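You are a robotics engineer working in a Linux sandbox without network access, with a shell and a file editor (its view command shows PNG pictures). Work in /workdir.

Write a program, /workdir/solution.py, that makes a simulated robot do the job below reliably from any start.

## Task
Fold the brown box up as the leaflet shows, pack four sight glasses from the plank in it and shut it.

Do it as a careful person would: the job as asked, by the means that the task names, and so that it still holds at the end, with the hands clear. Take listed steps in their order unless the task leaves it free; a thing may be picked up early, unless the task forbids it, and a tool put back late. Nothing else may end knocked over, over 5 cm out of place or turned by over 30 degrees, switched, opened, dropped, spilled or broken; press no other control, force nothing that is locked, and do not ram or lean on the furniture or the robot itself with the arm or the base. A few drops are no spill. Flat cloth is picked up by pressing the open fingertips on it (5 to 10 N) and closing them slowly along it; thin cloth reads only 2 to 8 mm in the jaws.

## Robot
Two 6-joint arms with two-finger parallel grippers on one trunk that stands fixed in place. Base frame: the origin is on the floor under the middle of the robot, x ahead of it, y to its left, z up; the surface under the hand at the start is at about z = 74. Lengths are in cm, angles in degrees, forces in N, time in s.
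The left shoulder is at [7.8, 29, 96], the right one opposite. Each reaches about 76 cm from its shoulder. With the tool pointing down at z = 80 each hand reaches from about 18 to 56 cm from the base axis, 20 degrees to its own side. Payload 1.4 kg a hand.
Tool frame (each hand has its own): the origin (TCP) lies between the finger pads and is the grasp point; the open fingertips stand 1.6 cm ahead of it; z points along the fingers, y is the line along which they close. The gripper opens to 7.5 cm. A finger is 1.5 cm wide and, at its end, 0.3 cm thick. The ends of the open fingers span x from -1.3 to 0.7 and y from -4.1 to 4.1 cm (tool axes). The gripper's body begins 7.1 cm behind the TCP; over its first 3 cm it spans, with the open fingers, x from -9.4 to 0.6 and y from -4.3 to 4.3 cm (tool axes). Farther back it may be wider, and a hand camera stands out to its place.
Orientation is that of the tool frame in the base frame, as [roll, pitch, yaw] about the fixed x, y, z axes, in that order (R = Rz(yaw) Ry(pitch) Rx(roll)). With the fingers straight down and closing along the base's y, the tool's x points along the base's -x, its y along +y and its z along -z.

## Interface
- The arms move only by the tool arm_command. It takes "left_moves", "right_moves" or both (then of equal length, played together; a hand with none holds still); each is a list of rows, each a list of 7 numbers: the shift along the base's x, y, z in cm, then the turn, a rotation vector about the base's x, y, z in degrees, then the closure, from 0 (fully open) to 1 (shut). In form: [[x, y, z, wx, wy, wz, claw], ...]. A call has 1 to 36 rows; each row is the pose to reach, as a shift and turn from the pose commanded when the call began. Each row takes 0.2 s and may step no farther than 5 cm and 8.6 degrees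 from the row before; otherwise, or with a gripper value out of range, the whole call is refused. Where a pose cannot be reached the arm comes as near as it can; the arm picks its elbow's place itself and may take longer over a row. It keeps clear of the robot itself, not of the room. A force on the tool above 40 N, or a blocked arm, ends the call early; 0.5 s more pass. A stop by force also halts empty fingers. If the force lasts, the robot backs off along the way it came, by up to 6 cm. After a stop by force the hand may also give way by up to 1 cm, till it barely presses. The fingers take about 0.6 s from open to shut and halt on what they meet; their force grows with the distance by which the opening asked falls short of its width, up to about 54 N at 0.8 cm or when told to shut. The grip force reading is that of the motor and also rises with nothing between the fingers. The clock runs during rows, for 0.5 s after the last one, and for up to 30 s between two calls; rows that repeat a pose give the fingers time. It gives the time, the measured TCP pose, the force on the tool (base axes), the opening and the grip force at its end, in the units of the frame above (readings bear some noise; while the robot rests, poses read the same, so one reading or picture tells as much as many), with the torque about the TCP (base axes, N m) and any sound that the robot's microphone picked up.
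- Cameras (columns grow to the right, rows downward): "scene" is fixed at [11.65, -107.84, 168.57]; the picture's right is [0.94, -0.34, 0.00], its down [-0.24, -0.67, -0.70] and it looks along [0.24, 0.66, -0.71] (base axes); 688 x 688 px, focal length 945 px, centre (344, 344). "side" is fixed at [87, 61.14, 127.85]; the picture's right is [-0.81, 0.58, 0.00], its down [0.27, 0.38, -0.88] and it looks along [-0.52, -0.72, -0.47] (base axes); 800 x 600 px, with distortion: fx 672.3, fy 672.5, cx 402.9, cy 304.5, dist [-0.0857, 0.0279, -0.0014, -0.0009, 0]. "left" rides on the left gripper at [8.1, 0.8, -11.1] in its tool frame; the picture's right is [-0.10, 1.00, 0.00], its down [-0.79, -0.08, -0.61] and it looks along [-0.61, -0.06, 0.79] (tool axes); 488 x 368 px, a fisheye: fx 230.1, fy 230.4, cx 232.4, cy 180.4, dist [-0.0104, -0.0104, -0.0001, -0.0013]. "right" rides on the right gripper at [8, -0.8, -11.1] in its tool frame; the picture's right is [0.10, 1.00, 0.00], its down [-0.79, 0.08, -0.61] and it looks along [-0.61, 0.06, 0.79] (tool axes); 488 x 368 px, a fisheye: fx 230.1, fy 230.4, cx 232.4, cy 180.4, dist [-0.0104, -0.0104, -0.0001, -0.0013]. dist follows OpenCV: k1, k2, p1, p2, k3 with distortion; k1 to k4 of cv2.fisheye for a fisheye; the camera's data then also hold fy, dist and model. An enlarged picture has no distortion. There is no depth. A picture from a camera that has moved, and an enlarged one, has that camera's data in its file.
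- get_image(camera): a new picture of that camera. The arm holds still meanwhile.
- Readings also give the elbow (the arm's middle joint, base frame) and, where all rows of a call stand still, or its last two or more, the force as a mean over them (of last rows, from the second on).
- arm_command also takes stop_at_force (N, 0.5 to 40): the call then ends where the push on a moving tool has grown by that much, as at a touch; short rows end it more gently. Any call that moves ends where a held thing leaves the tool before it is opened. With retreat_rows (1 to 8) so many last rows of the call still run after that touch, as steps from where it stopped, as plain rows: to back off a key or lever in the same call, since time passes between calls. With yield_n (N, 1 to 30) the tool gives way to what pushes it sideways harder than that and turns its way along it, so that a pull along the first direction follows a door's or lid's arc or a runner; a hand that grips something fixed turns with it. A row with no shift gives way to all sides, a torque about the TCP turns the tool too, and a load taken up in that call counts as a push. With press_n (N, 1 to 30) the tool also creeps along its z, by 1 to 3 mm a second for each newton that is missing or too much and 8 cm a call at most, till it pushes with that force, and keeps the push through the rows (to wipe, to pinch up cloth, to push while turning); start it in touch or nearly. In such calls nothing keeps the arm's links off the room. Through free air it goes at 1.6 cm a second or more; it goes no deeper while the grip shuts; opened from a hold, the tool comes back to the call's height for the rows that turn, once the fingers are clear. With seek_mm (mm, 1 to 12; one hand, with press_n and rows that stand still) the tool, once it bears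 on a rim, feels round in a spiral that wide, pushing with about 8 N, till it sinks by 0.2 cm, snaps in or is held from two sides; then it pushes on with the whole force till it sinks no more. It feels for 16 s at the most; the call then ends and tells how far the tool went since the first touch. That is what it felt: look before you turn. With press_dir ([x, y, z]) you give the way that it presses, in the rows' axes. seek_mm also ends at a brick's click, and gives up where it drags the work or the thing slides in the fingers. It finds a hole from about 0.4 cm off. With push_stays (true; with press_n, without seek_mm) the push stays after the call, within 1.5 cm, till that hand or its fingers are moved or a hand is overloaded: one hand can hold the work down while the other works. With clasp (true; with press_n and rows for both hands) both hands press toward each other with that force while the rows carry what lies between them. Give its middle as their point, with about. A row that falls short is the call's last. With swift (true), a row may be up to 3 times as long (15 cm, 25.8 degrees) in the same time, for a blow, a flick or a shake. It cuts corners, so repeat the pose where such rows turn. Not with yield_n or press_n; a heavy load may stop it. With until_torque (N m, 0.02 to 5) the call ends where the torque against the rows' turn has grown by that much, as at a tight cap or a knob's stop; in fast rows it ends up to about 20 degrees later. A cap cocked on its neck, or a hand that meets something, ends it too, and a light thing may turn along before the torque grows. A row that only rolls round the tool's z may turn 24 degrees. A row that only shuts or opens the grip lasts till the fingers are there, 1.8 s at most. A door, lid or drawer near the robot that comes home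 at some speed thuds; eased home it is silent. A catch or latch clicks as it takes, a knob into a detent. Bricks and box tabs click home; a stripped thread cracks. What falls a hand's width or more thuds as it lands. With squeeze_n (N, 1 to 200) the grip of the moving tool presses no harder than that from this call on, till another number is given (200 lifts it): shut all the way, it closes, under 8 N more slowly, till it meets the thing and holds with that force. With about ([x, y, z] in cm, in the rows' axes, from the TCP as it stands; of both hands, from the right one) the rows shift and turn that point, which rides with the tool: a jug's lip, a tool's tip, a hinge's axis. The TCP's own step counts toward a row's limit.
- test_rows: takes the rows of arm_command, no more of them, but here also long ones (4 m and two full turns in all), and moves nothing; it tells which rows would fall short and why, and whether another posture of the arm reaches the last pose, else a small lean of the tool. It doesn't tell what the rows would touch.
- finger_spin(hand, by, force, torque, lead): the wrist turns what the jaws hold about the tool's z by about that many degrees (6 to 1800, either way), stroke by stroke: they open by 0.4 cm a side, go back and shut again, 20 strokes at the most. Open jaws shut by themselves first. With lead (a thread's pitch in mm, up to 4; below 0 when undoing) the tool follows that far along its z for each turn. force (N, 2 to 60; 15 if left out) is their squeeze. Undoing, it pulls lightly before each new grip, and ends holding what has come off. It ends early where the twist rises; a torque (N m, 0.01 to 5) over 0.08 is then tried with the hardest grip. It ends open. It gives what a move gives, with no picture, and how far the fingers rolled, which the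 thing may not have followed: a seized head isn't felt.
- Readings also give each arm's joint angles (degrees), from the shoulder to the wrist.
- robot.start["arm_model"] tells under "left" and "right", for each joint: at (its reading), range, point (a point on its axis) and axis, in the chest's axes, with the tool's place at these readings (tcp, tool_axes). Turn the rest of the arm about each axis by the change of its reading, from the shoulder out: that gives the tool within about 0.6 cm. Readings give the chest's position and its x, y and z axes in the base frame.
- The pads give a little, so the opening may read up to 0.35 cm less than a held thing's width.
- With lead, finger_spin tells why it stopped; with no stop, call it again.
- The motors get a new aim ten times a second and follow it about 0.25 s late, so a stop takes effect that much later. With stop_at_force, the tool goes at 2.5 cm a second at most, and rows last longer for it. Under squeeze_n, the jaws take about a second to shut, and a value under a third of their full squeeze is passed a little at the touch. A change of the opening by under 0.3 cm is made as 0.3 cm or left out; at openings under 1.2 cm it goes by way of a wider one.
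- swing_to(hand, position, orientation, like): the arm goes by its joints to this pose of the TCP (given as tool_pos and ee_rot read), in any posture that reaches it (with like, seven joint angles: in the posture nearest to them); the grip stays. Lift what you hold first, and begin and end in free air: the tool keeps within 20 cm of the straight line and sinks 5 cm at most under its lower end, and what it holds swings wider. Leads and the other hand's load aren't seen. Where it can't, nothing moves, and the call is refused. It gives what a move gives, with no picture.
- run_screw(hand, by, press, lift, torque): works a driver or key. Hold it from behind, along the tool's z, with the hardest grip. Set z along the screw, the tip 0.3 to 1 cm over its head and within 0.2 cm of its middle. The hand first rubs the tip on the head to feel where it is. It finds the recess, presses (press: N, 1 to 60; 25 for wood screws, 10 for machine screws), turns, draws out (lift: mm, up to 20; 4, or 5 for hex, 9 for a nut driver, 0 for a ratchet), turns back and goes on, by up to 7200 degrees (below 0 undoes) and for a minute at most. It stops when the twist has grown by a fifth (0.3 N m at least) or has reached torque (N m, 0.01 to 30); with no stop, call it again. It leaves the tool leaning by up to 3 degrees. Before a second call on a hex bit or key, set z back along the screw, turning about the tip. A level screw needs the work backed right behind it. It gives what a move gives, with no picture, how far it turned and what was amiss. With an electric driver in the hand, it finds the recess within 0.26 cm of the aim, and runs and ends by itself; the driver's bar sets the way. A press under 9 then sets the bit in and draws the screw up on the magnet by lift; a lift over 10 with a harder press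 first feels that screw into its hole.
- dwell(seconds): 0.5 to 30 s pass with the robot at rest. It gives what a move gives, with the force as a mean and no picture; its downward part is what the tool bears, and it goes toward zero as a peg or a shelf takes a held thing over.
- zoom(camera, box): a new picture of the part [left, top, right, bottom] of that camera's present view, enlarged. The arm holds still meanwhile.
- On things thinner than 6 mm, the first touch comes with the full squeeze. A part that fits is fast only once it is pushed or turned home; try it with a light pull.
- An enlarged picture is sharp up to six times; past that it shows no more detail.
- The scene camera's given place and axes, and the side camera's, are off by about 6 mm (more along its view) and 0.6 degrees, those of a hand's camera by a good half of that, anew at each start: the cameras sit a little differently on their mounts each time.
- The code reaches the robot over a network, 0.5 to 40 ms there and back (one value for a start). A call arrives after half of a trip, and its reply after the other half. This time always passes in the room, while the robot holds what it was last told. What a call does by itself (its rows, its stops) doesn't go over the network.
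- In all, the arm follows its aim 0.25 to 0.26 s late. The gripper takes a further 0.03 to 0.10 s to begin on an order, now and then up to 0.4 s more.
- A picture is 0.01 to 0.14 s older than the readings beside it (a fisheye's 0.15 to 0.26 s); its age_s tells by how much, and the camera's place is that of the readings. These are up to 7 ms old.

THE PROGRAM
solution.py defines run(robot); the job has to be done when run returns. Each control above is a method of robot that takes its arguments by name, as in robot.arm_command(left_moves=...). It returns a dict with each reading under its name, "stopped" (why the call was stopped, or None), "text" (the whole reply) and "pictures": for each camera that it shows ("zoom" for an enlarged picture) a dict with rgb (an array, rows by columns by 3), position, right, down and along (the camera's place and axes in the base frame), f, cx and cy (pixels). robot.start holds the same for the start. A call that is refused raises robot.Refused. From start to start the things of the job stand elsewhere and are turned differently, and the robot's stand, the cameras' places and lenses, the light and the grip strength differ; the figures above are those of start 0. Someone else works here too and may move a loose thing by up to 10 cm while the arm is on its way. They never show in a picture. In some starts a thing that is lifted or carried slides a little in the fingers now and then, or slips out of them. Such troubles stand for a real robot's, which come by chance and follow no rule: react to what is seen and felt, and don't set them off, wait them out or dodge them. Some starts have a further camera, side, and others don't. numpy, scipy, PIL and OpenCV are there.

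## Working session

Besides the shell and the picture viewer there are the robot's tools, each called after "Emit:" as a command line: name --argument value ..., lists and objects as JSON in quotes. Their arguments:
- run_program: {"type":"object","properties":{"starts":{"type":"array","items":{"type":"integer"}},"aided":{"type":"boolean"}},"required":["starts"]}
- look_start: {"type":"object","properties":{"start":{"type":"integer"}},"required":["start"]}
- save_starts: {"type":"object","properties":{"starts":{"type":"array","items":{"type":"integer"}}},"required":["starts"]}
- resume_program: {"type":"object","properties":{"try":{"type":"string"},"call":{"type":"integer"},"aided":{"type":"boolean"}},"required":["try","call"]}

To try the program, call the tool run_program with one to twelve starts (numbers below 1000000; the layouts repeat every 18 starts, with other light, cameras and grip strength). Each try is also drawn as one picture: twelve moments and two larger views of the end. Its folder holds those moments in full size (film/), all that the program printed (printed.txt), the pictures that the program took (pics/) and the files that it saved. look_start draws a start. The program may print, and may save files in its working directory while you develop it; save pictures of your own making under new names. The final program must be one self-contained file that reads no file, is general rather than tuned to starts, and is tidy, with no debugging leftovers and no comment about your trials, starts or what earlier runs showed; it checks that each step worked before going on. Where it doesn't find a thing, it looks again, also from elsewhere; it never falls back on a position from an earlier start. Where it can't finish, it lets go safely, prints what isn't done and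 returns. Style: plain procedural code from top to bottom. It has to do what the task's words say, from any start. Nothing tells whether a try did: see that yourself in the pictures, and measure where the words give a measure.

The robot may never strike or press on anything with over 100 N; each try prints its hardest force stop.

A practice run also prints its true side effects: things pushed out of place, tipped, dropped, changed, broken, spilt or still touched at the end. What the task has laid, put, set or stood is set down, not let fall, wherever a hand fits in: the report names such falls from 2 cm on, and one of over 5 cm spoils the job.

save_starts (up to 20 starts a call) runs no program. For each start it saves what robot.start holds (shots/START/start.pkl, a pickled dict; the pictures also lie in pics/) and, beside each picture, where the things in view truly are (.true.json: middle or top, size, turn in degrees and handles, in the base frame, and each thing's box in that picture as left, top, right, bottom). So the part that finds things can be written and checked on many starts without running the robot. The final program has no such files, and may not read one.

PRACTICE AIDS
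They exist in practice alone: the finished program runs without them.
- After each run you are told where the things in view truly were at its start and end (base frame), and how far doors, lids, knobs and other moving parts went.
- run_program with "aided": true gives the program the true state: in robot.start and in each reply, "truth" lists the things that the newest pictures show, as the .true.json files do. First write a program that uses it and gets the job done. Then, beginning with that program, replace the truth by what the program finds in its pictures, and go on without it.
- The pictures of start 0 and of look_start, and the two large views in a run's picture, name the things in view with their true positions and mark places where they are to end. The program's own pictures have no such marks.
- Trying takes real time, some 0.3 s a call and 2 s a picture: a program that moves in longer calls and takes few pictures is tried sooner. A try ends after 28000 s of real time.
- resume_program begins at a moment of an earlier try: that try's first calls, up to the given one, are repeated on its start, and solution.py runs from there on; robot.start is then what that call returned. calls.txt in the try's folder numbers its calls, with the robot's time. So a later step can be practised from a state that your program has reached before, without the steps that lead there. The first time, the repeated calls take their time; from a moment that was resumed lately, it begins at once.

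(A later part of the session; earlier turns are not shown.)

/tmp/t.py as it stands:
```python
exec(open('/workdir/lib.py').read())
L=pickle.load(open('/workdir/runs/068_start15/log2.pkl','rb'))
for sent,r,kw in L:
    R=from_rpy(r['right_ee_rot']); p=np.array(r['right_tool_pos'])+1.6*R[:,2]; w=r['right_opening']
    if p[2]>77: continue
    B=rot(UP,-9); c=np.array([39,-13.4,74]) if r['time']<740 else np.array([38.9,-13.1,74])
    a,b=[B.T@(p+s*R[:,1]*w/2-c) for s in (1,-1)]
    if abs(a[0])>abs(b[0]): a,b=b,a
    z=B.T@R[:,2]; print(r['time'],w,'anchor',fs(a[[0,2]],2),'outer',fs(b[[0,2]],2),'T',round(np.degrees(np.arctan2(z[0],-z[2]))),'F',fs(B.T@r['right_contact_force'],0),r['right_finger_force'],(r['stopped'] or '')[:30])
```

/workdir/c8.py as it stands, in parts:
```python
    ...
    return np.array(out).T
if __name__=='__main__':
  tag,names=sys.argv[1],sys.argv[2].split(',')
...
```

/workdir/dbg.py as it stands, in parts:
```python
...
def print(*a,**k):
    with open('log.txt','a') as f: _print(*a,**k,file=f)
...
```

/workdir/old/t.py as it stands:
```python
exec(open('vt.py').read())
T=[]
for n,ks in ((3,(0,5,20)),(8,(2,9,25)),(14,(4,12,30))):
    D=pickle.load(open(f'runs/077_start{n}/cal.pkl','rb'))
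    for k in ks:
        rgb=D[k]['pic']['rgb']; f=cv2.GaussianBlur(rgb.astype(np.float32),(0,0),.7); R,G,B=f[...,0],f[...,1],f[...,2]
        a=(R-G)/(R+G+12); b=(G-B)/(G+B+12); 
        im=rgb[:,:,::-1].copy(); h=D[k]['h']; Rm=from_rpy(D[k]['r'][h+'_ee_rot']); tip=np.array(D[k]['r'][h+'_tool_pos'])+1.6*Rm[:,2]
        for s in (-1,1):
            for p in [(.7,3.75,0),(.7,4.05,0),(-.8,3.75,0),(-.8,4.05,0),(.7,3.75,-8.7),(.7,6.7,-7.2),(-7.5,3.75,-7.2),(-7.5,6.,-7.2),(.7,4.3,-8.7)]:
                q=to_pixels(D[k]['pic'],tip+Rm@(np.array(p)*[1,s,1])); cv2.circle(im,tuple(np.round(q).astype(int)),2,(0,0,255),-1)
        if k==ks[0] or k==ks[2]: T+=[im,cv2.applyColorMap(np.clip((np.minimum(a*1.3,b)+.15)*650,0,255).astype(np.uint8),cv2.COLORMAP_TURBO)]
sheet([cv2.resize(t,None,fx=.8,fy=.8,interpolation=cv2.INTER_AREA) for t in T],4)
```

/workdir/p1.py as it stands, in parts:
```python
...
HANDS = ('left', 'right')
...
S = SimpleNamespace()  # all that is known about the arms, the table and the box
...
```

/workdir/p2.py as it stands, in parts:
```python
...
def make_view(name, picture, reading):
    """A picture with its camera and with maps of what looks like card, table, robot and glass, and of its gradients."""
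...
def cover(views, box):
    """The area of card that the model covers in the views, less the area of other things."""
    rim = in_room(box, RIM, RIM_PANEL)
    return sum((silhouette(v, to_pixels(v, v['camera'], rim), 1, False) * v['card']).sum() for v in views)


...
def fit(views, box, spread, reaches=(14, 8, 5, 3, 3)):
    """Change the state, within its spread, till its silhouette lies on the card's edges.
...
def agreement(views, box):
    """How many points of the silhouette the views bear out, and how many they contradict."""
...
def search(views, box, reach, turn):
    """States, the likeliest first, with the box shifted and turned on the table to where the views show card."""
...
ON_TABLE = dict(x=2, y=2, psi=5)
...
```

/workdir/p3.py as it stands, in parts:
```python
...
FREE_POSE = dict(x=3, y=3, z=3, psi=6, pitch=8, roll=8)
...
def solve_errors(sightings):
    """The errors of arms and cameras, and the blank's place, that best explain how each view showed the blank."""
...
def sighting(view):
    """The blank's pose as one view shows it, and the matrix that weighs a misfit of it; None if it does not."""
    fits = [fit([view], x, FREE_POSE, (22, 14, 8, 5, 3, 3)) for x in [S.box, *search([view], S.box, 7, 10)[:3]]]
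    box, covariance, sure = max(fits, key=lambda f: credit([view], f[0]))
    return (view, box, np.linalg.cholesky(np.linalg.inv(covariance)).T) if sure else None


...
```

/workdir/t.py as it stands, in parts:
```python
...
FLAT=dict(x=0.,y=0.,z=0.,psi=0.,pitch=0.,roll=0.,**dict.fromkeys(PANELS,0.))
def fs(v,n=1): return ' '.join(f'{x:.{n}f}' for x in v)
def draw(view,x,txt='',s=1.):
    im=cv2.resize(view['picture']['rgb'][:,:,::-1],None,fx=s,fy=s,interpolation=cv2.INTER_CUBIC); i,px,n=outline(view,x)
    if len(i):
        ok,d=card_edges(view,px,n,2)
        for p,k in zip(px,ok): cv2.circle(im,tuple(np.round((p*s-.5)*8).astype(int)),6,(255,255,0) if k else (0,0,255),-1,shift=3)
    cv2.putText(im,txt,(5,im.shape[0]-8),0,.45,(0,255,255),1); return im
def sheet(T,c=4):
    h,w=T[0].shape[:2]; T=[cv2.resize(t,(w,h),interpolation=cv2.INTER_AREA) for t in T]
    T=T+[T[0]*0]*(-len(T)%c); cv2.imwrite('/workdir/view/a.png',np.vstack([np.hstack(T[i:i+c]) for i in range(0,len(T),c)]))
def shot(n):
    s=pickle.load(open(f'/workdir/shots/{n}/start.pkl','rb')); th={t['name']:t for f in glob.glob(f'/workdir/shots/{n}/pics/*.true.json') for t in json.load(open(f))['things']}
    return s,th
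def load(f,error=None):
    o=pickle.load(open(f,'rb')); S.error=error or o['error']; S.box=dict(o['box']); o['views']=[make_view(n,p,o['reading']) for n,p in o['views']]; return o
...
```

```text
truly, at the start (base frame, cm): brown box middle [37.8, -13.1, 74.1], turned 167.0 degrees; sight glass middle [49.0, 15.3, 75.8], turned 76.0 degrees; brown box inside top [37.8, -13.3, 74.3], turned 167.0 degrees; sight glass middle [41.0, 15.8, 75.8], turned 36.0 degrees; sight glass middle [33.0, 16.3, 75.8], turned -4.0 degrees; sight glass middle [57.0, 14.8, 75.8], turned 116.0 degrees; brown box right side middle [27.8, -10.7, 74.1], turned to 0.0 degrees (shut 90.0, open 0.0); brown box right front ear middle [30.4, 0.0, 74.1], turned to -0.0 degrees (shut 90.0, open 0.0); plank middle [45.0, 15.5, 74.4], turned -94.0 degrees; brown box right back ear middle [25.3, -21.2, 74.1], turned to 0.0 degrees (shut 90.0, open 0.0); brown box front wall middle [40.3, -2.6, 74.1], turned to -0.0 degrees (shut 90.0, open 0.0); brown box wall top middle [40.9, -0.2, 74.1], turned to -0.0 degrees (shut 90.0, open 0.0); brown box back wall middle [35.3, -23.7, 74.1], turned to -0.0 degrees (shut 90.0, open 0.0); brown box inner wall middle [41.5, 2.2, 74.1], turned to 0.0 degrees (shut 90.0, open 0.0); brown box left side middle [47.9, -15.5, 74.1], turned to 0.0 degrees (shut 90.0, open 0.0); brown box right lid wing middle [23.7, -31.8, 74.1], turned to 0.0 degrees (shut 90.0, open 0.0)
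truly, at the end (base frame, cm): brown box middle [38.7, -12.7, 74.1], turned 172.0 degrees; sight glass middle [41.8, -16.9, 75.3], turned -29.0 degrees; brown box inside top [38.7, -12.8, 74.3], turned 172.0 degrees; sight glass middle [35.3, -15.9, 75.3], turned 21.0 degrees; sight glass middle [42.4, -10.2, 75.3], turned 9.0 degrees; sight glass middle [36.3, -9.2, 75.3], turned 81.0 degrees; brown box back wall middle [37.6, -21.4, 76.3], turned to 87.2 degrees (shut 90.0, open 0.0); brown box right back ear middle [32.0, -20.2, 76.3], turned to 89.3 degrees (shut 90.0, open 0.0); plank middle [45.0, 15.5, 74.4], turned -94.0 degrees; brown box left back ear middle [43.3, -21.7, 76.3], turned to 89.3 degrees (shut 90.0, open 0.0); brown box lid middle [38.6, -13.4, 78.1], turned to 95.0 degrees (shut 90.0, open 0.0); brown box wall top middle [39.8, -4.4, 78.5], turned to 83.1 degrees (shut 90.0, open 0.0); brown box right lid wing middle [31.2, -12.1, 76.5], turned to 95.2 degrees (shut 90.0, open 0.0); brown box right front ear middle [34.4, -3.7, 76.3], turned to 89.5 degrees (shut 90.0, open 0.0); brown box right side middle [30.6, -11.6, 76.3], turned to 89.5 degrees (shut 90.0, open 0.0); brown box front wall middle [39.9, -4.1, 76.3], turned to 89.4 degrees (shut 90.0, open 0.0)
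truly, parts that move: brown box right side turns from 90 (shut) to 0 (open) degrees: 0 at the start, 0 to 134.1 on the way, 89.5 at the end; brown box right front ear turns from 90 (shut) to 0 (open) degrees: -0 at the start, -0.7 to 166.5 on the way, 89.5 at the end; brown box right back ear turns from 90 (shut) to 0 (open) degrees: 0 at the start, -0.2 to 162.4 on the way, 89.3 at the end; brown box front wall turns from 90 (shut) to 0 (open) degrees: -0 at the start, -0.3 to 90.8 on the way, 89.4 at the end; brown box wall top turns from 90 (shut) to 0 (open) degrees: -0 at the start, -0.1 to 96.3 on the way, 83.1 at the end; brown box back wall turns from 90 (shut) to 0 (open) degrees: -0 at the start, -5.6 to 90.6 on the way, 87.2 at the end; brown box inner wall turns from 90 (shut) to 0 (open) degrees: 0 at the start, 0 to 110.3 on the way, 95.9 at the end; brown box left side turns from 90 (shut) to 0 (open) degrees: 0 at the start, 0 to 139 on the way, 88.9 at the end
The box is folded, packed and shut.

start 100: the program ran to its end; ended at 778 s after 610 calls; force stops 1, the hardest at 40 N; side effects: none; picture: runs/106_start100/film.png
truly, at the start (base frame, cm): brown box middle [43.9, -19.7, 74.1], turned -171.0 degrees; sight glass middle [30.7, 4.9, 75.8], turned 1.0 degrees; brown box inside top [43.9, -19.9, 74.3], turned -171.0 degrees; sight glass middle [46.7, 5.2, 75.8], turned 81.0 degrees; sight glass middle [38.7, 5.1, 75.8], turned 41.0 degrees; sight glass middle [54.7, 5.3, 75.8], turned 121.0 degrees; brown box right side middle [33.7, -21.4, 74.1], turned to 0.0 degrees (shut 90.0, open 0.0); plank middle [42.7, 5.1, 74.4], turned -89.0 degrees; brown box right front ear middle [32.0, -10.5, 74.1], turned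 to -0.0 degrees (shut 90.0, open 0.0); brown box right back ear middle [35.4, -32.0, 74.1], turned to 0.0 degrees (shut 90.0, open 0.0); brown box front wall middle [42.2, -9.0, 74.1], turned to -0.0 degrees (shut 90.0, open 0.0); brown box back wall middle [45.6, -30.4, 74.1], turned to -0.0 degrees (shut 90.0, open 0.0); brown box wall top middle [41.8, -6.6, 74.1], turned to -0.0 degrees (shut 90.0, open 0.0); brown box inner wall middle [41.4, -4.2, 74.1], turned to 0.0 degrees (shut 90.0, open 0.0); brown box left side middle [54.1, -18.1, 74.1], turned to 0.0 degrees (shut 90.0, open 0.0); brown box right lid wing middle [38.0, -42.4, 74.1], turned to 0.0 degrees (shut 90.0, open 0.0)
truly, at the end (base frame, cm): brown box middle [39.3, -20.2, 74.1], turned 177.0 degrees; sight glass middle [30.7, 4.9, 75.8], turned 1.0 degrees; brown box inside top [39.3, -20.4, 74.3], turned 177.0 degrees; sight glass middle [46.7, 5.2, 75.8], turned 81.0 degrees; sight glass middle [38.7, 5.1, 75.8], turned 41.0 degrees; sight glass middle [54.7, 5.3, 75.8], turned 121.0 degrees; brown box left side middle [47.5, -20.7, 76.3], turned to 88.8 degrees (shut 90.0, open 0.0); brown box left back ear middle [47.8, -31.3, 76.3], turned to -20.3 degrees (shut 90.0, open 0.0); brown box back wall middle [38.7, -31.0, 74.2], turned to 0.0 degrees (shut 90.0, open 0.0); brown box left front ear middle [49.1, -9.9, 76.3], turned to -20.4 degrees (shut 90.0, open 0.0); brown box right side middle [30.8, -19.7, 76.3], turned to 78.5 degrees (shut 90.0, open 0.0); brown box front wall middle [40.0, -9.4, 74.2], turned to 0.2 degrees (shut 90.0, open 0.0); brown box right back ear middle [30.3, -30.4, 76.3], turned to 3.9 degrees (shut 90.0, open 0.0); brown box wall top middle [40.1,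 -6.9, 74.2], turned to -0.1 degrees (shut 90.0, open 0.0); brown box left lid wing middle [47.5, -42.1, 74.2], turned to 0.2 degrees (shut 90.0, open 0.0); brown box lid middle [38.1, -41.3, 74.2], turned to -0.0 degrees (shut 90.0, open 0.0)
truly, parts that move: brown box right side turns from 90 (shut) to 0 (open) degrees: 0 at the start, 0 to 136.2 on the way, 78.5 at the end; brown box right front ear turns from 90 (shut) to 0 (open) degrees: -0 at the start, -3.8 to -0 on the way, -0.7 at the end; brown box right back ear turns from 90 (shut) to 0 (open) degrees: 0 at the start, -3.3 to 34.4 on the way, 3.9 at the end; brown box front wall turns from 90 (shut) to 0 (open) degrees: -0 at the start, -0.1 to 0.9 on the way, 0.2 at the end; brown box back wall turns from 90 (shut) to 0 (open) degrees: -0 at the start, -0.1 to 6 on the way, 0 at the end; brown box wall top turns from 90 (shut) to 0 (open) degrees: -0 at the start, -0.1 to -0 on the way, -0.1 at the end; brown box inner wall turns from 90 (shut) to 0 (open) degrees: 0 at the start, 0 to 0 on the way, -0 at the end; brown box left side turns from 90 (shut) to 0 (open) degrees: 0 at the start, 0 to 150.9 on the way, 88.8 at the end
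Trouble: the views of the flat box do not agree
Trouble: the box is not to be seen as it should be
Trouble: the box is not to be seen as it should be
Trouble: the box is not to be seen as it should be
Trouble: the box is not to be seen as it should be
Not done: raise the side walls; turn the ears in; roll the front wall over and click it home; fold the lid's wings and tuck; bend the back wall; pack four sight glasses; shut the lid

start 102: the program ran to its end; ended at 1321 s after 951 calls; force stops 2, the hardest at 48 N; side effects: none; picture: runs/106_start102/film.png
truly, at the start (base frame, cm): brown box middle [43.7, -22.2, 74.1], turned 162.0 degrees; sight glass middle [41.4, 3.6, 75.8], turned 41.0 degrees; brown box inside top [43.6, -22.3, 74.3], turned 162.0 degrees; sight glass middle [49.4, 3.8, 75.8], turned 81.0 degrees; sight glass middle [33.4, 3.4, 75.8], turned 1.0 degrees; sight glass middle [57.4, 4.0, 75.8], turned 121.0 degrees; brown box right side middle [33.9, -18.9, 74.1], turned to 0.0 degrees (shut 90.0, open 0.0); plank middle [45.4, 3.7, 74.4], turned -89.0 degrees; brown box right front ear middle [37.4, -8.4, 74.1], turned to -0.0 degrees (shut 90.0, open 0.0); brown box right back ear middle [30.5, -29.1, 74.1], turned to 0.0 degrees (shut 90.0, open 0.0); brown box front wall middle [47.1, -11.9, 74.1], turned to -0.0 degrees (shut 90.0, open 0.0); brown box wall top middle [47.9, -9.5, 74.1], turned to 0.0 degrees (shut 90.0, open 0.0); brown box back wall middle [40.2, -32.4, 74.1], turned to -0.0 degrees (shut 90.0, open 0.0); brown box inner wall middle [48.6, -7.2, 74.1], turned to 0.0 degrees (shut 90.0, open 0.0); brown box right lid wing middle [28.0, -39.5, 74.1], turned to 0.0 degrees (shut 90.0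, open 0.0); brown box left side middle [53.5, -25.4, 74.1], turned to 0.0 degrees (shut 90.0, open 0.0)
truly, at the end (base frame, cm): brown box middle [37.8, -10.9, 74.1], turned 167.0 degrees; sight glass middle [40.8, -15.2, 75.3], turned -8.0 degrees; brown box inside top [37.7, -11.1, 74.3], turned 167.0 degrees; sight glass middle [34.3, -13.8, 75.3], turned 30.0 degrees; sight glass middle [41.9, -8.7, 75.3], turned 14.0 degrees; sight glass middle [35.5, -7.8, 75.3], turned 46.0 degrees; brown box back wall middle [35.9, -19.5, 76.3], turned to 87.3 degrees (shut 90.0, open 0.0); brown box right back ear middle [30.4, -17.8, 76.3], turned to 89.3 degrees (shut 90.0, open 0.0); brown box left back ear middle [41.5, -20.3, 76.3], turned to 89.4 degrees (shut 90.0, open 0.0); brown box lid middle [37.6, -11.6, 78.1], turned to 95.0 degrees (shut 90.0, open 0.0); brown box right front ear middle [34.3, -1.6, 76.3], turned to 89.5 degrees (shut 90.0, open 0.0); brown box wall top middle [39.6, -2.8, 78.5], turned to 85.3 degrees (shut 90.0, open 0.0); plank middle [45.4, 3.9, 74.4], turned -89.0 degrees; brown box right lid wing middle [30.3, -9.8, 76.5], turned to 96.2 degrees (shut 90.0, open 0.0); brown box front wall middle [39.7, -2.5, 76.3], turned to 89.3 degrees (shut 90.0, open 0.0); brown box inner wall middle [39.5, -3.2, 76.4], turned to 93.7 degrees (shut 90.0, open 0.0)
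truly, parts that move: brown box right side turns from 90 (shut) to 0 (open) degrees: 0 at the start, 0 to 144.9 on the way, 89.6 at the end; brown box right front ear turns from 90 (shut) to 0 (open) degrees: -0 at the start, -24.8 to 166.3 on the way, 89.5 at the end; brown box right back ear turns from 90 (shut) to 0 (open) degrees: 0 at the start, -25.1 to 159 on the way, 89.3 at the end; brown box front wall turns from 90 (shut) to 0 (open) degrees: -0 at the start, -0 to 90.8 on the way, 89.3 at the end; brown box wall top turns from 90 (shut) to 0 (open) degrees: 0 at the start, -0.1 to 98.2 on the way, 85.3 at the end; brown box back wall turns from 90 (shut) to 0 (open) degrees: -0 at the start, -5.1 to 90.6 on the way, 87.3 at the end; brown box inner wall turns from 90 (shut) to 0 (open) degrees: 0 at the start, -0.1 to 108.3 on the way, 93.7 at the end; brown box right lid wing turns from 90 (shut) to 0 (open) degrees: 0 at the start, -0.1 to 172 on the way, 96.2 at the end
The box is folded, packed and shut.

start 104: the program ran to its end; ended at 1328 s after 948 calls; force stops 1, the hardest at 40 N; side effects: none; picture: runs/106_start104/film.png
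truly, at the start (base frame, cm): brown box middle [40.3, -11.6, 74.1], turned 175.0 degrees; sight glass middle [45.5, 14.7, 75.8], turned 121.0 degrees; brown box inside top [40.3, -11.8, 74.3], turned 175.0 degrees; sight glass middle [21.5, 14.1, 75.8], turned 1.0 degrees; sight glass middle [29.5, 14.3, 75.8], turned 41.0 degrees; sight glass middle [37.5, 14.5, 75.8], turned 81.0 degrees; brown box right side middle [30.0, -10.7, 74.1], turned to 0.0 degrees (shut 90.0, open 0.0); brown box right front ear middle [31.1, 0.3, 74.1], turned to -0.0 degrees (shut 90.0, open 0.0); brown box front wall middle [41.3, -0.8, 74.1], turned to -0.0 degrees (shut 90.0, open 0.0); brown box wall top middle [41.5, 1.6, 74.1], turned to -0.0 degrees (shut 90.0, open 0.0); brown box inner wall middle [41.7, 4.1, 74.1], turned to 0.0 degrees (shut 90.0, open 0.0); brown box right back ear middle [29.1, -21.4, 74.1], turned to 0.0 degrees (shut 90.0, open 0.0); plank middle [33.5, 14.4, 74.4], turned -89.0 degrees; brown box back wall middle [39.3, -22.4, 74.1], turned to -0.0 degrees (shut 90.0, open 0.0); brown box left side middle [50.6, -12.6, 74.1], turned to 0.0 degrees (shut 90.0, open 0.0); brown box left front ear middle [51.6, -1.6, 74.1], turned to -0.0 degrees (shut 90.0, open 0.0)
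truly, at the end (base frame, cm): brown box middle [38.0, -12.2, 74.1], turned 170.0 degrees; sight glass middle [41.0, -16.1, 75.3], turned 49.0 degrees; brown box inside top [37.9, -12.4, 74.3], turned 170.0 degrees; sight glass middle [34.2, -15.3, 75.3], turned 17.0 degrees; sight glass middle [42.0, -10.0, 75.3], turned 54.0 degrees; sight glass middle [35.8, -8.6, 75.3], turned -108.0 degrees; plank middle [33.5, 14.4, 74.4], turned -89.0 degrees; brown box right back ear middle [30.8, -19.4, 76.3], turned to 89.3 degrees (shut 90.0, open 0.0); brown box back wall middle [36.4, -20.9, 76.3], turned to 87.5 degrees (shut 90.0, open 0.0); brown box left back ear middle [42.1, -21.5, 76.3], turned to 89.3 degrees (shut 90.0, open 0.0); brown box lid middle [37.9, -12.9, 78.1], turned to 94.8 degrees (shut 90.0, open 0.0); brown box wall top middle [39.5, -4.0, 78.5], turned to 87.3 degrees (shut 90.0, open 0.0); brown box right front ear middle [34.1, -3.1, 76.3], turned to 89.5 degrees (shut 90.0, open 0.0); brown box right lid wing middle [30.4, -11.3, 76.5], turned to 94.4 degrees (shut 90.0, open 0.0); brown box right side middle [29.9, -10.8, 76.3], turned to 89.5 degrees (shut 90.0, open 0.0); brown box front wall middle [39.5, -3.7, 76.3], turned to 89.4 degrees (shut 90.0, open 0.0)
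truly, parts that move: brown box right side turns from 90 (shut) to 0 (open) degrees: 0 at the start, 0 to 134.2 on the way, 89.5 at the end; brown box right front ear turns from 90 (shut) to 0 (open) degrees: -0 at the start, -0.3 to 165.5 on the way, 89.5 at the end; brown box front wall turns from 90 (shut) to 0 (open) degrees: -0 at the start, -0 to 91.4 on the way, 89.4 at the end; brown box wall top turns from 90 (shut) to 0 (open) degrees: -0 at the start, -0.1 to 98 on the way, 87.3 at the end; brown box inner wall turns from 90 (shut) to 0 (open) degrees: 0 at the start, -0.1 to 110.8 on the way, 92.9 at the end; brown box right back ear turns from 90 (shut) to 0 (open) degrees: 0 at the start, -0.2 to 163.4 on the way, 89.3 at the end; brown box back wall turns from 90 (shut) to 0 (open) degrees: -0 at the start, -1.2 to 90.6 on the way, 87.5 at the end; brown box left side turns from 90 (shut) to 0 (open) degrees: 0 at the start, 0 to 136.7 on the way, 89.5 at the end
The box is folded, packed and shut.

start 105: the program ran to its end; ended at 1618 s after 1195 calls; force stops 1, the hardest at 45 N; side effects: none; picture: runs/106_start105/film.png
truly, at the start (base frame, cm): brown box middle [43.7, -16.9, 74.1], turned -174.0 degrees; sight glass middle [48.5, 8.7, 75.8], turned 80.0 degrees; brown box inside top [43.7, -17.1, 74.3], turned -174.0 degrees; sight glass middle [32.5, 8.7, 75.8], turned 0.0 degrees; sight glass middle [56.5, 8.7, 75.8], turned 120.0 degrees; sight glass middle [40.5, 8.7, 75.8], turned 40.0 degrees; plank middle [44.5, 8.7, 74.4], turned -90.0 degrees; brown box right side middle [33.4, -18.0, 74.1], turned to 0.0 degrees (shut 90.0, open 0.0); brown box right front ear middle [32.3, -7.0, 74.1], turned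 to -0.0 degrees (shut 90.0, open 0.0); brown box inner wall middle [42.1, -1.3, 74.1], turned to 0.0 degrees (shut 90.0, open 0.0); brown box right back ear middle [34.5, -28.7, 74.1], turned to 0.0 degrees (shut 90.0, open 0.0); brown box front wall middle [42.6, -6.2, 74.1], turned to -0.0 degrees (shut 90.0, open 0.0); brown box wall top middle [42.3, -3.7, 74.1], turned to -0.0 degrees (shut 90.0, open 0.0); brown box back wall middle [44.8, -27.7, 74.1], turned to -0.0 degrees (shut 90.0, open 0.0); duster middle [64.8, 21.9, 76.0], its own corners [[53.0, 22.4, 74.1], [65.1, 27.8, 74.1], [76.0, 13.9, 76.5], [72.8, 23.3, 75.8]], 21% lying open; brown box left side middle [53.9, -15.9, 74.1], turned to 0.0 degrees (shut 90.0, open 0.0)
truly, at the end (base frame, cm): brown box middle [37.8, -13.0, 74.1], turned 169.0 degrees; sight glass middle [40.9, -17.4, 75.3], turned -17.0 degrees; brown box inside top [37.8, -13.2, 74.3], turned 169.0 degrees; sight glass middle [34.5, -16.6, 75.3], turned 31.0 degrees; sight glass middle [42.2, -10.7, 75.3], turned 17.0 degrees; sight glass middle [36.1, -10.3, 75.3], turned 79.0 degrees; plank middle [44.5, 8.7, 74.4], turned -90.0 degrees; brown box back wall middle [36.3, -21.5, 76.3], turned to 89.8 degrees (shut 90.0, open 0.0); brown box right back ear middle [30.7, -20.2, 76.3], turned to 89.5 degrees (shut 90.0, open 0.0); brown box left back ear middle [42.0, -22.3, 76.3], turned to 89.5 degrees (shut 90.0, open 0.0); brown box wall top middle [39.4, -4.8, 78.5], turned to 74.9 degrees (shut 90.0, open 0.0); brown box right front ear middle [34.0, -3.8, 76.3], turned to 89.6 degrees (shut 90.0, open 0.0); brown box lid middle [37.8, -13.5, 78.1], turned to 92.5 degrees (shut 90.0, open 0.0); brown box front wall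 middle [39.4, -4.5, 76.3], turned to 89.6 degrees (shut 90.0, open 0.0); brown box inner wall middle [39.3, -5.2, 76.5], turned to 103.9 degrees (shut 90.0, open 0.0); brown box lid flap middle [39.2, -5.5, 76.1], turned to 87.8 degrees (shut 90.0, open 0.0)
truly, parts that move: brown box right side turns from 90 (shut) to 0 (open) degrees: 0 at the start, 0 to 136.4 on the way, 89.3 at the end; brown box right front ear turns from 90 (shut) to 0 (open) degrees: -0 at the start, -3 to 166.2 on the way, 89.6 at the end; brown box inner wall turns from 90 (shut) to 0 (open) degrees: 0 at the start, 0 to 124.4 on the way, 103.9 at the end; brown box right back ear turns from 90 (shut) to 0 (open) degrees: 0 at the start, -2.4 to 168 on the way, 89.5 at the end; brown box front wall turns from 90 (shut) to 0 (open) degrees: -0 at the start, -0.1 to 92.7 on the way, 89.6 at the end; brown box wall top turns from 90 (shut) to 0 (open) degrees: -0 at the start, -0.2 to 82.8 on the way, 74.9 at the end; brown box back wall turns from 90 (shut) to 0 (open) degrees: -0 at the start, -5.6 to 90.6 on the way, 89.8 at the end; brown box left side turns from 90 (shut) to 0 (open) degrees: 0 at the start, 0 to 140.9 on the way, 89.3 at the end
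Trouble: the box is not to be seen as it should be
Trouble: the front wall does not give way
Trouble: the inner wall has not rolled over the ears
The box is folded, packed and shut.

start 106: the program ran to its end; ended at 1353 s after 975 calls; force stops 1, the hardest at 40 N; side effects: none; picture: runs/106_start106/film.png
truly, at the start (base frame, cm): brown box middle [45.3, -26.8, 74.1], turned -167.0 degrees; sight glass middle [38.8, -0.3, 75.8], turned 42.0 degrees; brown box inside top [45.3, -26.9, 74.3], turned -167.0 degrees; sight glass middle [30.8, -0.5, 75.8], turned 2.0 degrees; sight glass middle [46.7, 0.0, 75.8], turned 82.0 degrees; sight glass middle [54.7, 0.2, 75.8], turned 122.0 degrees; brown box right front ear middle [32.8, -18.4, 74.1], turned to -0.0 degrees (shut 90.0, open 0.0); brown box right side middle [35.3, -29.1, 74.1], turned to 0.0 degrees (shut 90.0, open 0.0); brown box front wall middle [42.8, -16.2, 74.1], turned to -0.0 degrees (shut 90.0, open 0.0); brown box wall top middle [42.3, -13.8, 74.1], turned to -0.0 degrees (shut 90.0, open 0.0); brown box inner wall middle [41.7, -11.4, 74.1], turned to 0.0 degrees (shut 90.0, open 0.0); brown box right back ear middle [37.8, -39.6, 74.1], turned to 0.0 degrees (shut 90.0, open 0.0); brown box left front ear middle [52.8, -13.7, 74.1], turned to -0.0 degrees (shut 90.0, open 0.0); brown box back wall middle [47.8, -37.3, 74.1], turned to -0.0 degrees (shut 90.0, open 0.0); brown box left side middle [55.4, -24.4, 74.1], turned to 0.0 degrees (shut 90.0, open 0.0); plank middle [42.7, -0.2, 74.4], turned -88.0 degrees
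truly, at the end (base frame, cm): brown box middle [37.7, -15.3, 74.1], turned 174.0 degrees; sight glass middle [41.1, -19.0, 75.3], turned 6.0 degrees; brown box inside top [37.7, -15.5, 74.3], turned 174.0 degrees; sight glass middle [34.6, -18.6, 75.3], turned 42.0 degrees; sight glass middle [42.0, -12.9, 75.3], turned 35.0 degrees; sight glass middle [35.3, -12.1, 75.3], turned 75.0 degrees; brown box right back ear middle [31.1, -23.0, 76.3], turned to 89.5 degrees (shut 90.0, open 0.0); brown box back wall middle [36.8, -23.9, 76.3], turned to 89.6 degrees (shut 90.0, open 0.0); brown box left back ear middle [42.5, -24.2, 76.3], turned to 89.5 degrees (shut 90.0, open 0.0); plank middle [42.8, -0.1, 74.4], turned -89.0 degrees; brown box wall top middle [38.6, -7.0, 78.5], turned to 74.5 degrees (shut 90.0, open 0.0); brown box right front ear middle [33.2, -6.4, 76.3], turned to 89.6 degrees (shut 90.0, open 0.0); brown box lid middle [37.7, -15.8, 78.1], turned to 92.7 degrees (shut 90.0, open 0.0); brown box right lid wing middle [30.2, -14.8, 76.5], turned to 96.5 degrees (shut 90.0, open 0.0); brown box front wall middle [38.7, -6.7, 76.3], turned to 89.6 degrees (shut 90.0, open 0.0); brown box right side middle [29.6, -14.4, 76.3], turned to 89.4 degrees (shut 90.0, open 0.0)
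truly, parts that move: brown box right front ear turns from 90 (shut) to 0 (open) degrees: -0 at the start, -0.7 to 166.5 on the way, 89.6 at the end; brown box right side turns from 90 (shut) to 0 (open) degrees: 0 at the start, 0 to 130.1 on the way, 89.4 at the end; brown box front wall turns from 90 (shut) to 0 (open) degrees: -0 at the start, -0.1 to 91.2 on the way, 89.6 at the end; brown box wall top turns from 90 (shut) to 0 (open) degrees: -0 at the start, -0.1 to 82.4 on the way, 74.5 at the end; brown box inner wall turns from 90 (shut) to 0 (open) degrees: 0 at the start, 0 to 122.5 on the way, 104.2 at the end; brown box right back ear turns from 90 (shut) to 0 (open) degrees: 0 at the start, 0 to 160.9 on the way, 89.5 at the end; brown box left front ear turns from 90 (shut) to 0 (open) degrees: -0 at the start, -11.6 to 172 on the way, 89.6 at the end; brown box back wall turns from 90 (shut) to 0 (open) degrees: -0 at the start, -3.7 to 90.6 on the way, 89.6 at the end
The box is folded, packed and shut.
```

```bash
cd /workdir; ls runs/106_start100 runs/106_start100/film | head -40; cat runs/106_start100/printed.txt; tail -n 5 runs/106_start100/calls.txt; ls runs/106_start100/pics | grep png | tr '\n' ' ' | cut -c1-2500; cmp solution.py old/final_v16.py && echo same
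```

```text
runs/106_start100:
calls.txt
film
film.png
pics
printed.txt
solution.py

runs/106_start100/film:
00_0s.png
01_34s.png
02_75s.png
03_108s.png
04_172s.png
05_229s.png
06_283s.png
07_393s.png
08_542s.png
09_673s.png
10_720s.png
11_778s.png
Trouble: the views of the flat box do not agree
Trouble: the box is not to be seen as it should be
Trouble: the box is not to be seen as it should be
Trouble: the box is not to be seen as it should be
Trouble: the box is not to be seen as it should be
Not done: raise the side walls; turn the ears in; roll the front wall over and click it home; fold the lid's wings and tuck; bend the back wall; pack four sight glasses; shut the lid
606 772.5 s get_image
607 775.4 s arm_command
608 776.3 s arm_command
609 777.4 s arm_command
610 778.4 s arm_command
000_left.png 000_right.png 000_scene.png 000_side.png 002_scene.png 008_right.png 012_right.png 015_right.png 019_right.png 023_right.png 027_right.png 032_left.png 036_left.png 039_left.png 043_left.png 047_left.png 051_left.png 055_scene.png 062_scene.png 067_right.png 071_right.png 074_right.png 078_right.png 081_right.png 085_right.png 090_left.png 093_left.png 097_left.png 100_left.png 104_left.png 107_left.png 111_scene.png 118_left.png 119_right.png 132_left.png 133_right.png 138_left.png 139_right.png 177_left.png 178_right.png 182_left.png 183_right.png 201_left.png 202_right.png 209_left.png 210_right.png 233_left.png 234_right.png 239_left.png 240_right.png 270_left.png 271_right.png 276_left.png 277_right.png 288_left.png 289_right.png 295_left.png 296_right.png 334_left.png 335_right.png 342_left.png 343_right.png 369_left.png 370_right.png 376_left.png 377_right.png 407_left.png 408_right.png 414_left.png 415_right.png 429_left.png 430_right.png 435_left.png 436_right.png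 469_left.png 470_right.png 476_left.png 477_right.png 510_left.png 511_right.png 518_left.png 519_right.png 551_left.png 552_right.png 558_left.png 559_right.png 576_left.png 577_right.png 583_left.png 584_right.png 586_scene.png 594_left.png 595_right.png 600_left.png 601_right.png 616_left.png 617_right.png 619_scene.png 627_left.png 628_right.png 633_left.png 634_right.png 636_scene.png 644_left.png 645_right.png 650_left.png 651_right.png 653_scene.png 
same
```

View /workdir/runs/106_start100/film.png

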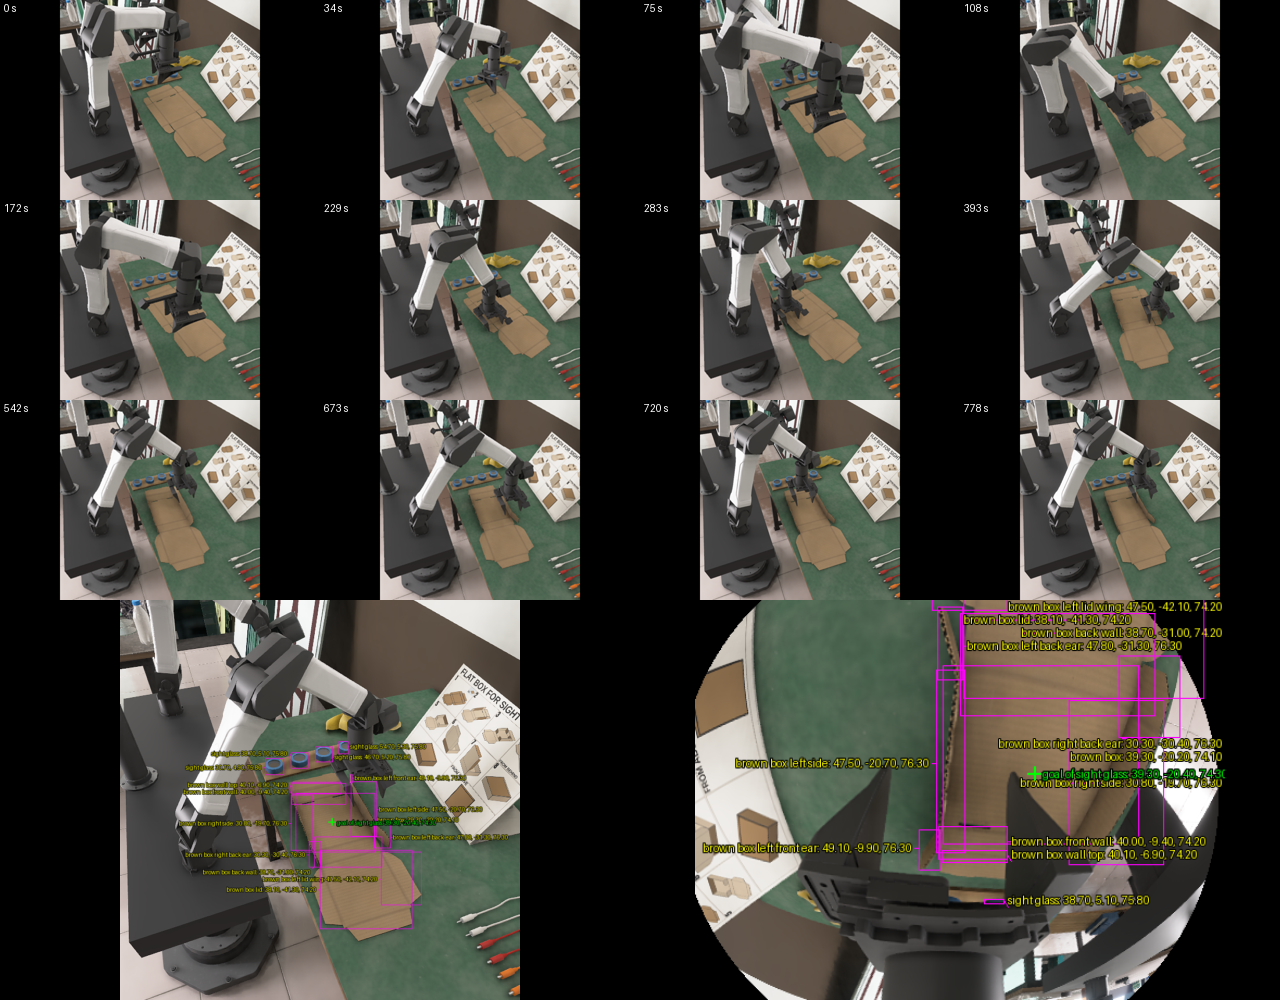

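```bash
cd /workdir; cat runs/106_start100/pics/584_right.json | cut -c1-600; echo; cat > z18.py <<'E'
exec(open('t.py').read())
from PIL import Image
def pic(f):
    j=json.load(open(f[:-4]+'.json')); p={k:(np.array(v) if isinstance(v,list) else v) for k,v in j.items()}; p['rgb']=np.array(Image.open(f).convert('RGB')); return p
def masks(f):
    name=f[:-4].split('_')[-1]; p=pic(f)
    import types
    global read_pose,true_camera
    read_pose=lambda *a:None; true_camera=lambda *a:None
    v=make_view(name,p,None); im=p['rgb'][:,:,::-1].copy(); m=np.zeros_like(im)
    m[v['table']>.5]=(0,140,0); m[v['brown']>.45]=(0,90,160); m[v['brown']>.7]=(0,170,255); m[v['blind']>.5]=(90,90,90)
    print(f[-14:],S.gain.get(name)); cv2.putText(im,f.split('/')[-1],(3,14),0,.5,(0,255,255),1)
    return [im,m]
if __name__=='__main__':
    T=[]
    for f in sys.argv[2:]: T+=masks(f'runs/{sys.argv[1]}/pics/{f}.png')
    sheet(T,4)
E
python3 z18.py 106_start100 012_right 036_left 476_left 477_right 583_left 584_right 600_left 601_right
```

```text
{"position": [48.54, -38.86, 94.46], "right": [-0.9944, -0.0727, -0.0761], "down": [-0.1034, 0.8099, 0.5774], "along": [0.0197, 0.582, -0.813], "f": 230.1, "cx": 232.4, "cy": 180.4, "fy": 230.4, "dist": [-0.0104, -0.0104, -0.0001, -0.0013], "model": "fisheye", "age_s": 0.233}

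/012_right.png [0.85 0.9  0.91]
s/036_left.png [0.75 0.81 0.82]
s/476_left.png [0.74 0.79 0.81]
/477_right.png [0.78 0.83 0.85]
s/583_left.png [0.78 0.84 0.85]
/584_right.png [0.88 0.92 0.94]
s/600_left.png [0.75 0.8  0.82]
/601_right.png [0.79 0.84 0.85]
```

View /workdir/view/a.png

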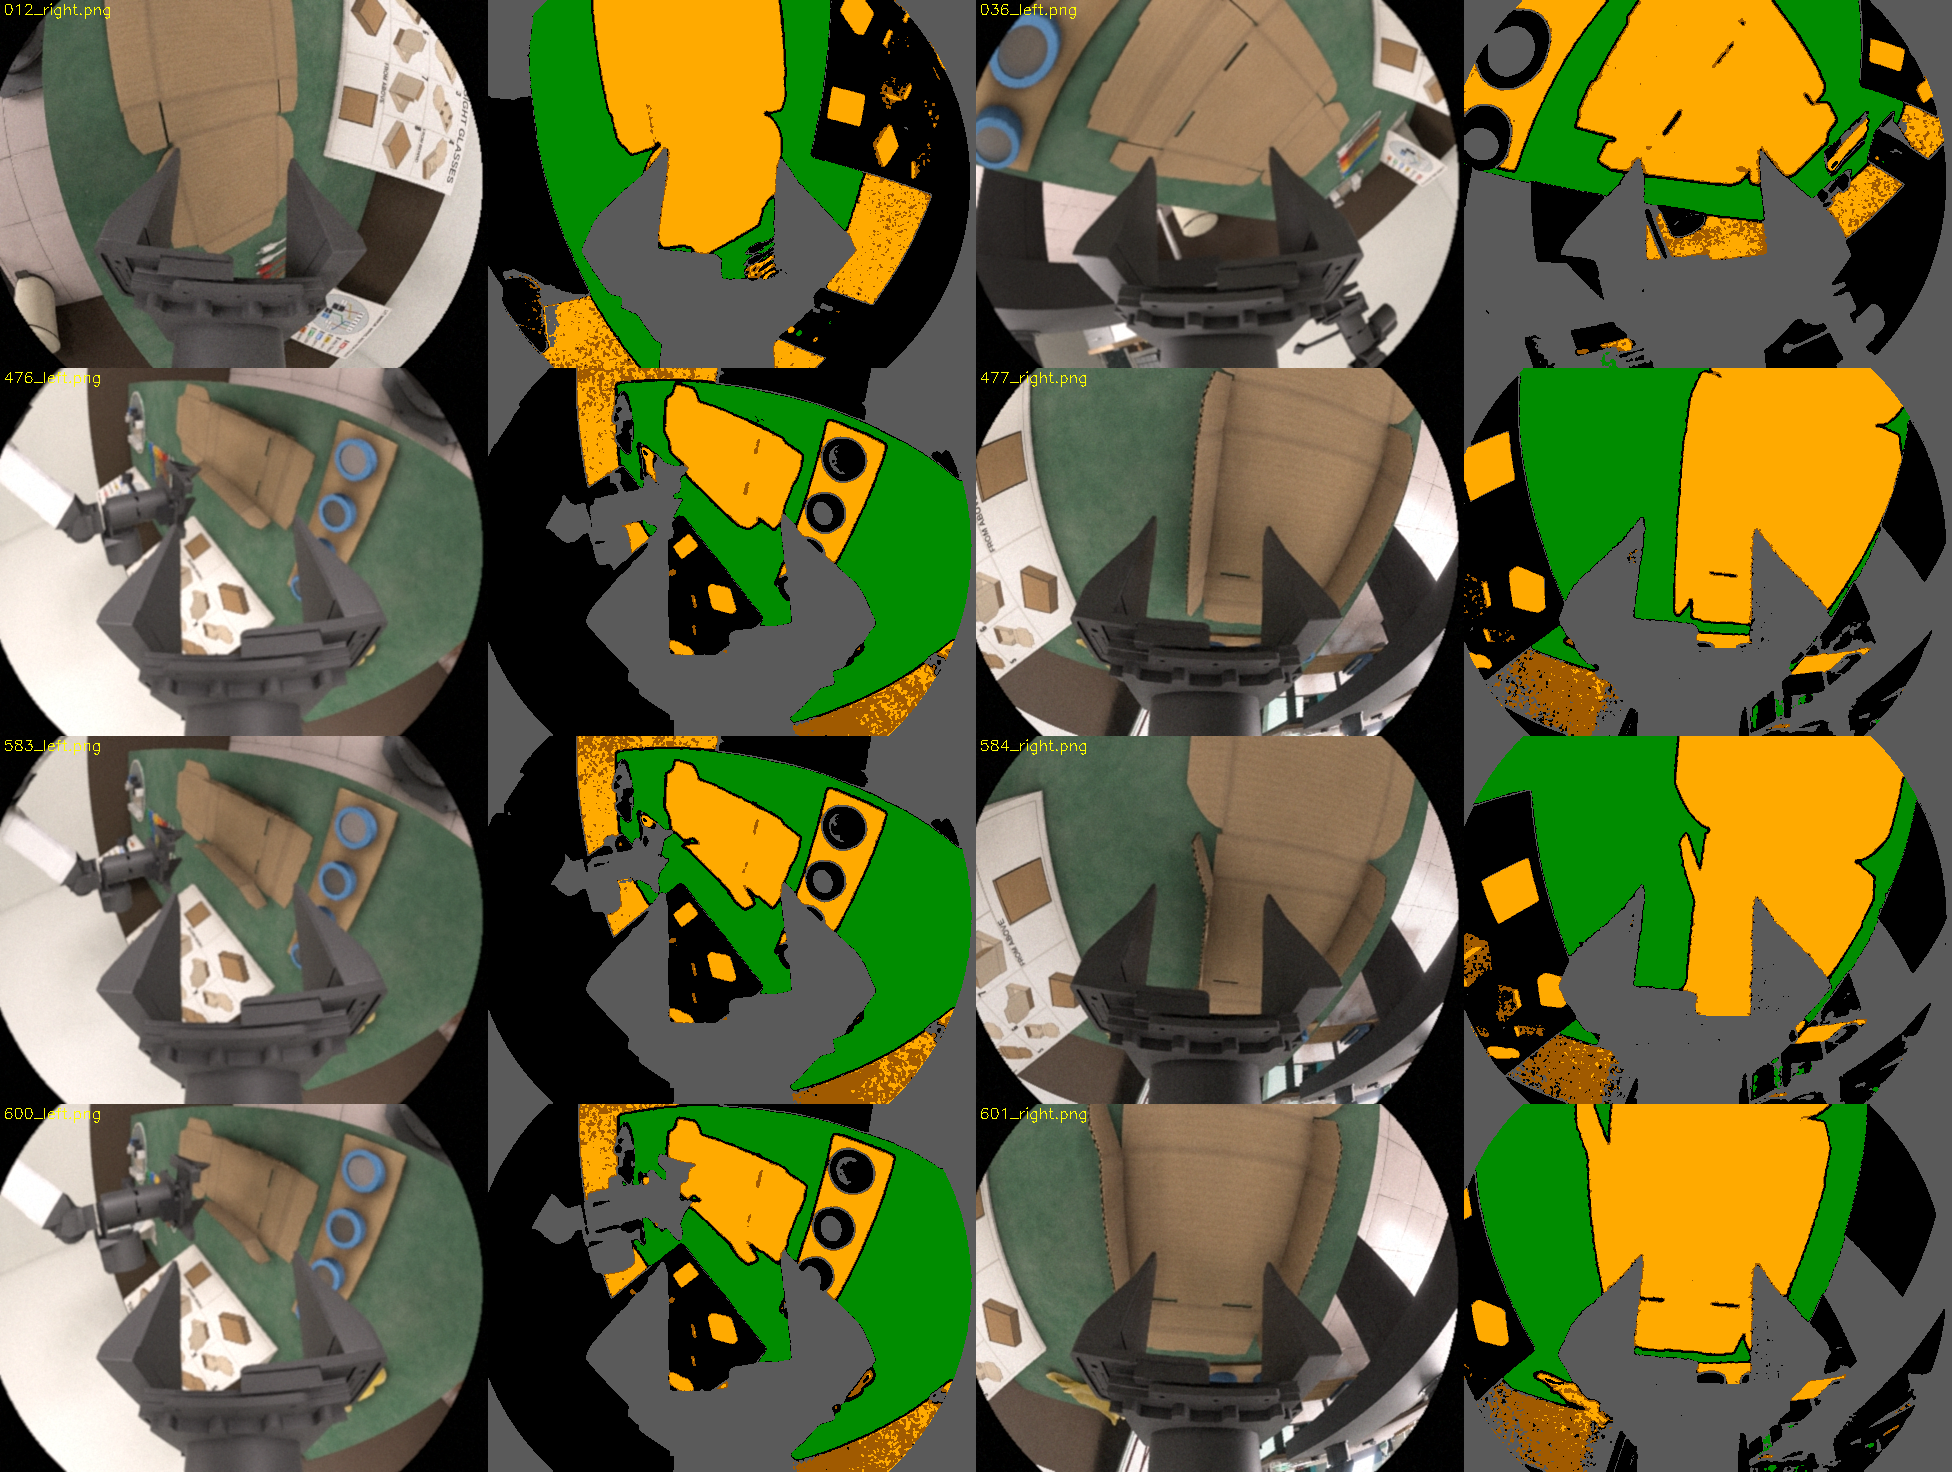

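Emit:
save_starts --starts '[100,105]'

```text
shots/100: start.pkl, pics/000_scene.true.json, pics/000_right.true.json, pics/000_left.true.json, pics/000_side.true.json
shots/105: start.pkl, pics/000_scene.true.json, pics/000_right.true.json, pics/000_left.true.json, pics/000_side.true.json
```

```bash
cd /workdir; cat > rp.py <<'E'
"""replay helpers for runs without look files"""
exec(open('t.py').read())
from PIL import Image
def pic(f):
    j=json.load(open(f[:-4]+'.json')); p={k:(np.array(v) if isinstance(v,list) else v) for k,v in j.items()}; p['rgb']=np.array(Image.open(f).convert('RGB')); return p
def axes_of(p):
    U,_,V=np.linalg.svd(np.c_[p['right'],p['down'],p['along']]); return U@V
def views_of(run,n,lo,hi):
    st,th=shot(n); out=[]
    for f in sorted(glob.glob(f'runs/{run}_start{n}/pics/*.png'),key=lambda f:int(os.path.basename(f).split('_')[0])):
        k,name=os.path.basename(f)[:-4].split('_')
        if not lo<=int(k)<=hi: continue
        p=pic(f); r={}
        if name in HANDS:
            p0=st['pictures'][name]; R0=Rotation.from_euler('xyz',st[name+'_ee_rot'],degrees=True).as_matrix()
            M=R0.T@axes_of(p0); t=R0.T@(np.array(p0['position'])-st[name+'_tool_pos'])
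            R=axes_of(p)@M.T; r={name+'_ee_rot':Rotation.from_matrix(R).as_euler('xyz',degrees=True),name+'_tool_pos':p['position']-R@t}
        else: p={**st['pictures'][name],'rgb':p['rgb']}
        v=make_view(name,p,r); v['k']=int(k); out.append(v)
    return out
def blank(views):
    tries=[fit(views,x,ON_TABLE) for x in search(views,dict(FLAT,x=42,y=-12),34,180)[:6]]
    return max(tries,key=lambda t:(t[2],cover(views,t[0])))
E
cat > z19.py <<'E'
exec(open('rp.py').read())
T=[]
for lo,hi in ((2,55),(62,111)):
    S.error={n:np.zeros(15) for n in (*HANDS,'scene')}
    V=views_of(106,100,lo,hi); S.box,_,sure=blank(V[:1]); print('blank',fs([S.box[k] for k in ('x','y','psi')]),sure)
    sg=[]
    for v in V:
        s=sighting(v); print(' ',v['k'],v['name'],s and (fs([s[1][k] for k in FREE_POSE]),*map(int,agreement([v],s[1]))))
        if s: sg.append(s)
        if v['name'] in HANDS: T.append(draw(v,s[1] if s else S.box,f"{v['k']} {bool(s)}",.66))
    while True:
        names=[v['name'] for v,_,_ in sg]
        if min(map(names.count,HANDS))<3 or names.count('scene')<1: break
        box,err,mis=solve_errors(sg); print('  mis',fs(mis),'box',fs([box[k] for k in ('x','y','psi')]))
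        if mis.max()<6: break
        del sg[np.argmax(mis)]
    for h in HANDS: print(h,fs(err[h]))
    pickle.dump((box,err),open(f'/tmp/cal{lo}.pkl','wb'))
sheet(T,6)
E
python3 z19.py
```

```text
Traceback (most recent call last):
  File "/workdir/z19.py", line 5, in <module>
    V=views_of(106,100,lo,hi); S.box,_,sure=blank(V[:1]); print('blank',fs([S.box[k] for k in ('x','y','psi')]),sure)
                                            ~~~~~^^^^^^^
  File "<string>", line 22, in blank
  File "p2.py", line 259, in fit
    good, bad = agreement(views, state(values))
                ~~~~~~~~~^^^^^^^^^^^^^^^^^^^^^^
  File "p2.py", line 273, in agreement
    bare = clearance(eye + rays * (TABLE - eye[2]) / np.minimum(rays[:, 2:], -.1)) > 1.5  # no plank behind
           ~~~~~~~~~^^^^^^^^^^^^^^^^^^^^^^^^^^^^^^^^^^^^^^^^^^^^^^^^^^^^^^^^^^^^^^
  File "p3.py", line 241, in clearance
    return sample(S.clear, (points[..., 1::-1] - MAP_ORIGIN[::-1]) / MAP_STEP + .5)
                  ^^^^^^^
AttributeError: 'types.SimpleNamespace' object has no attribute 'clear'
```

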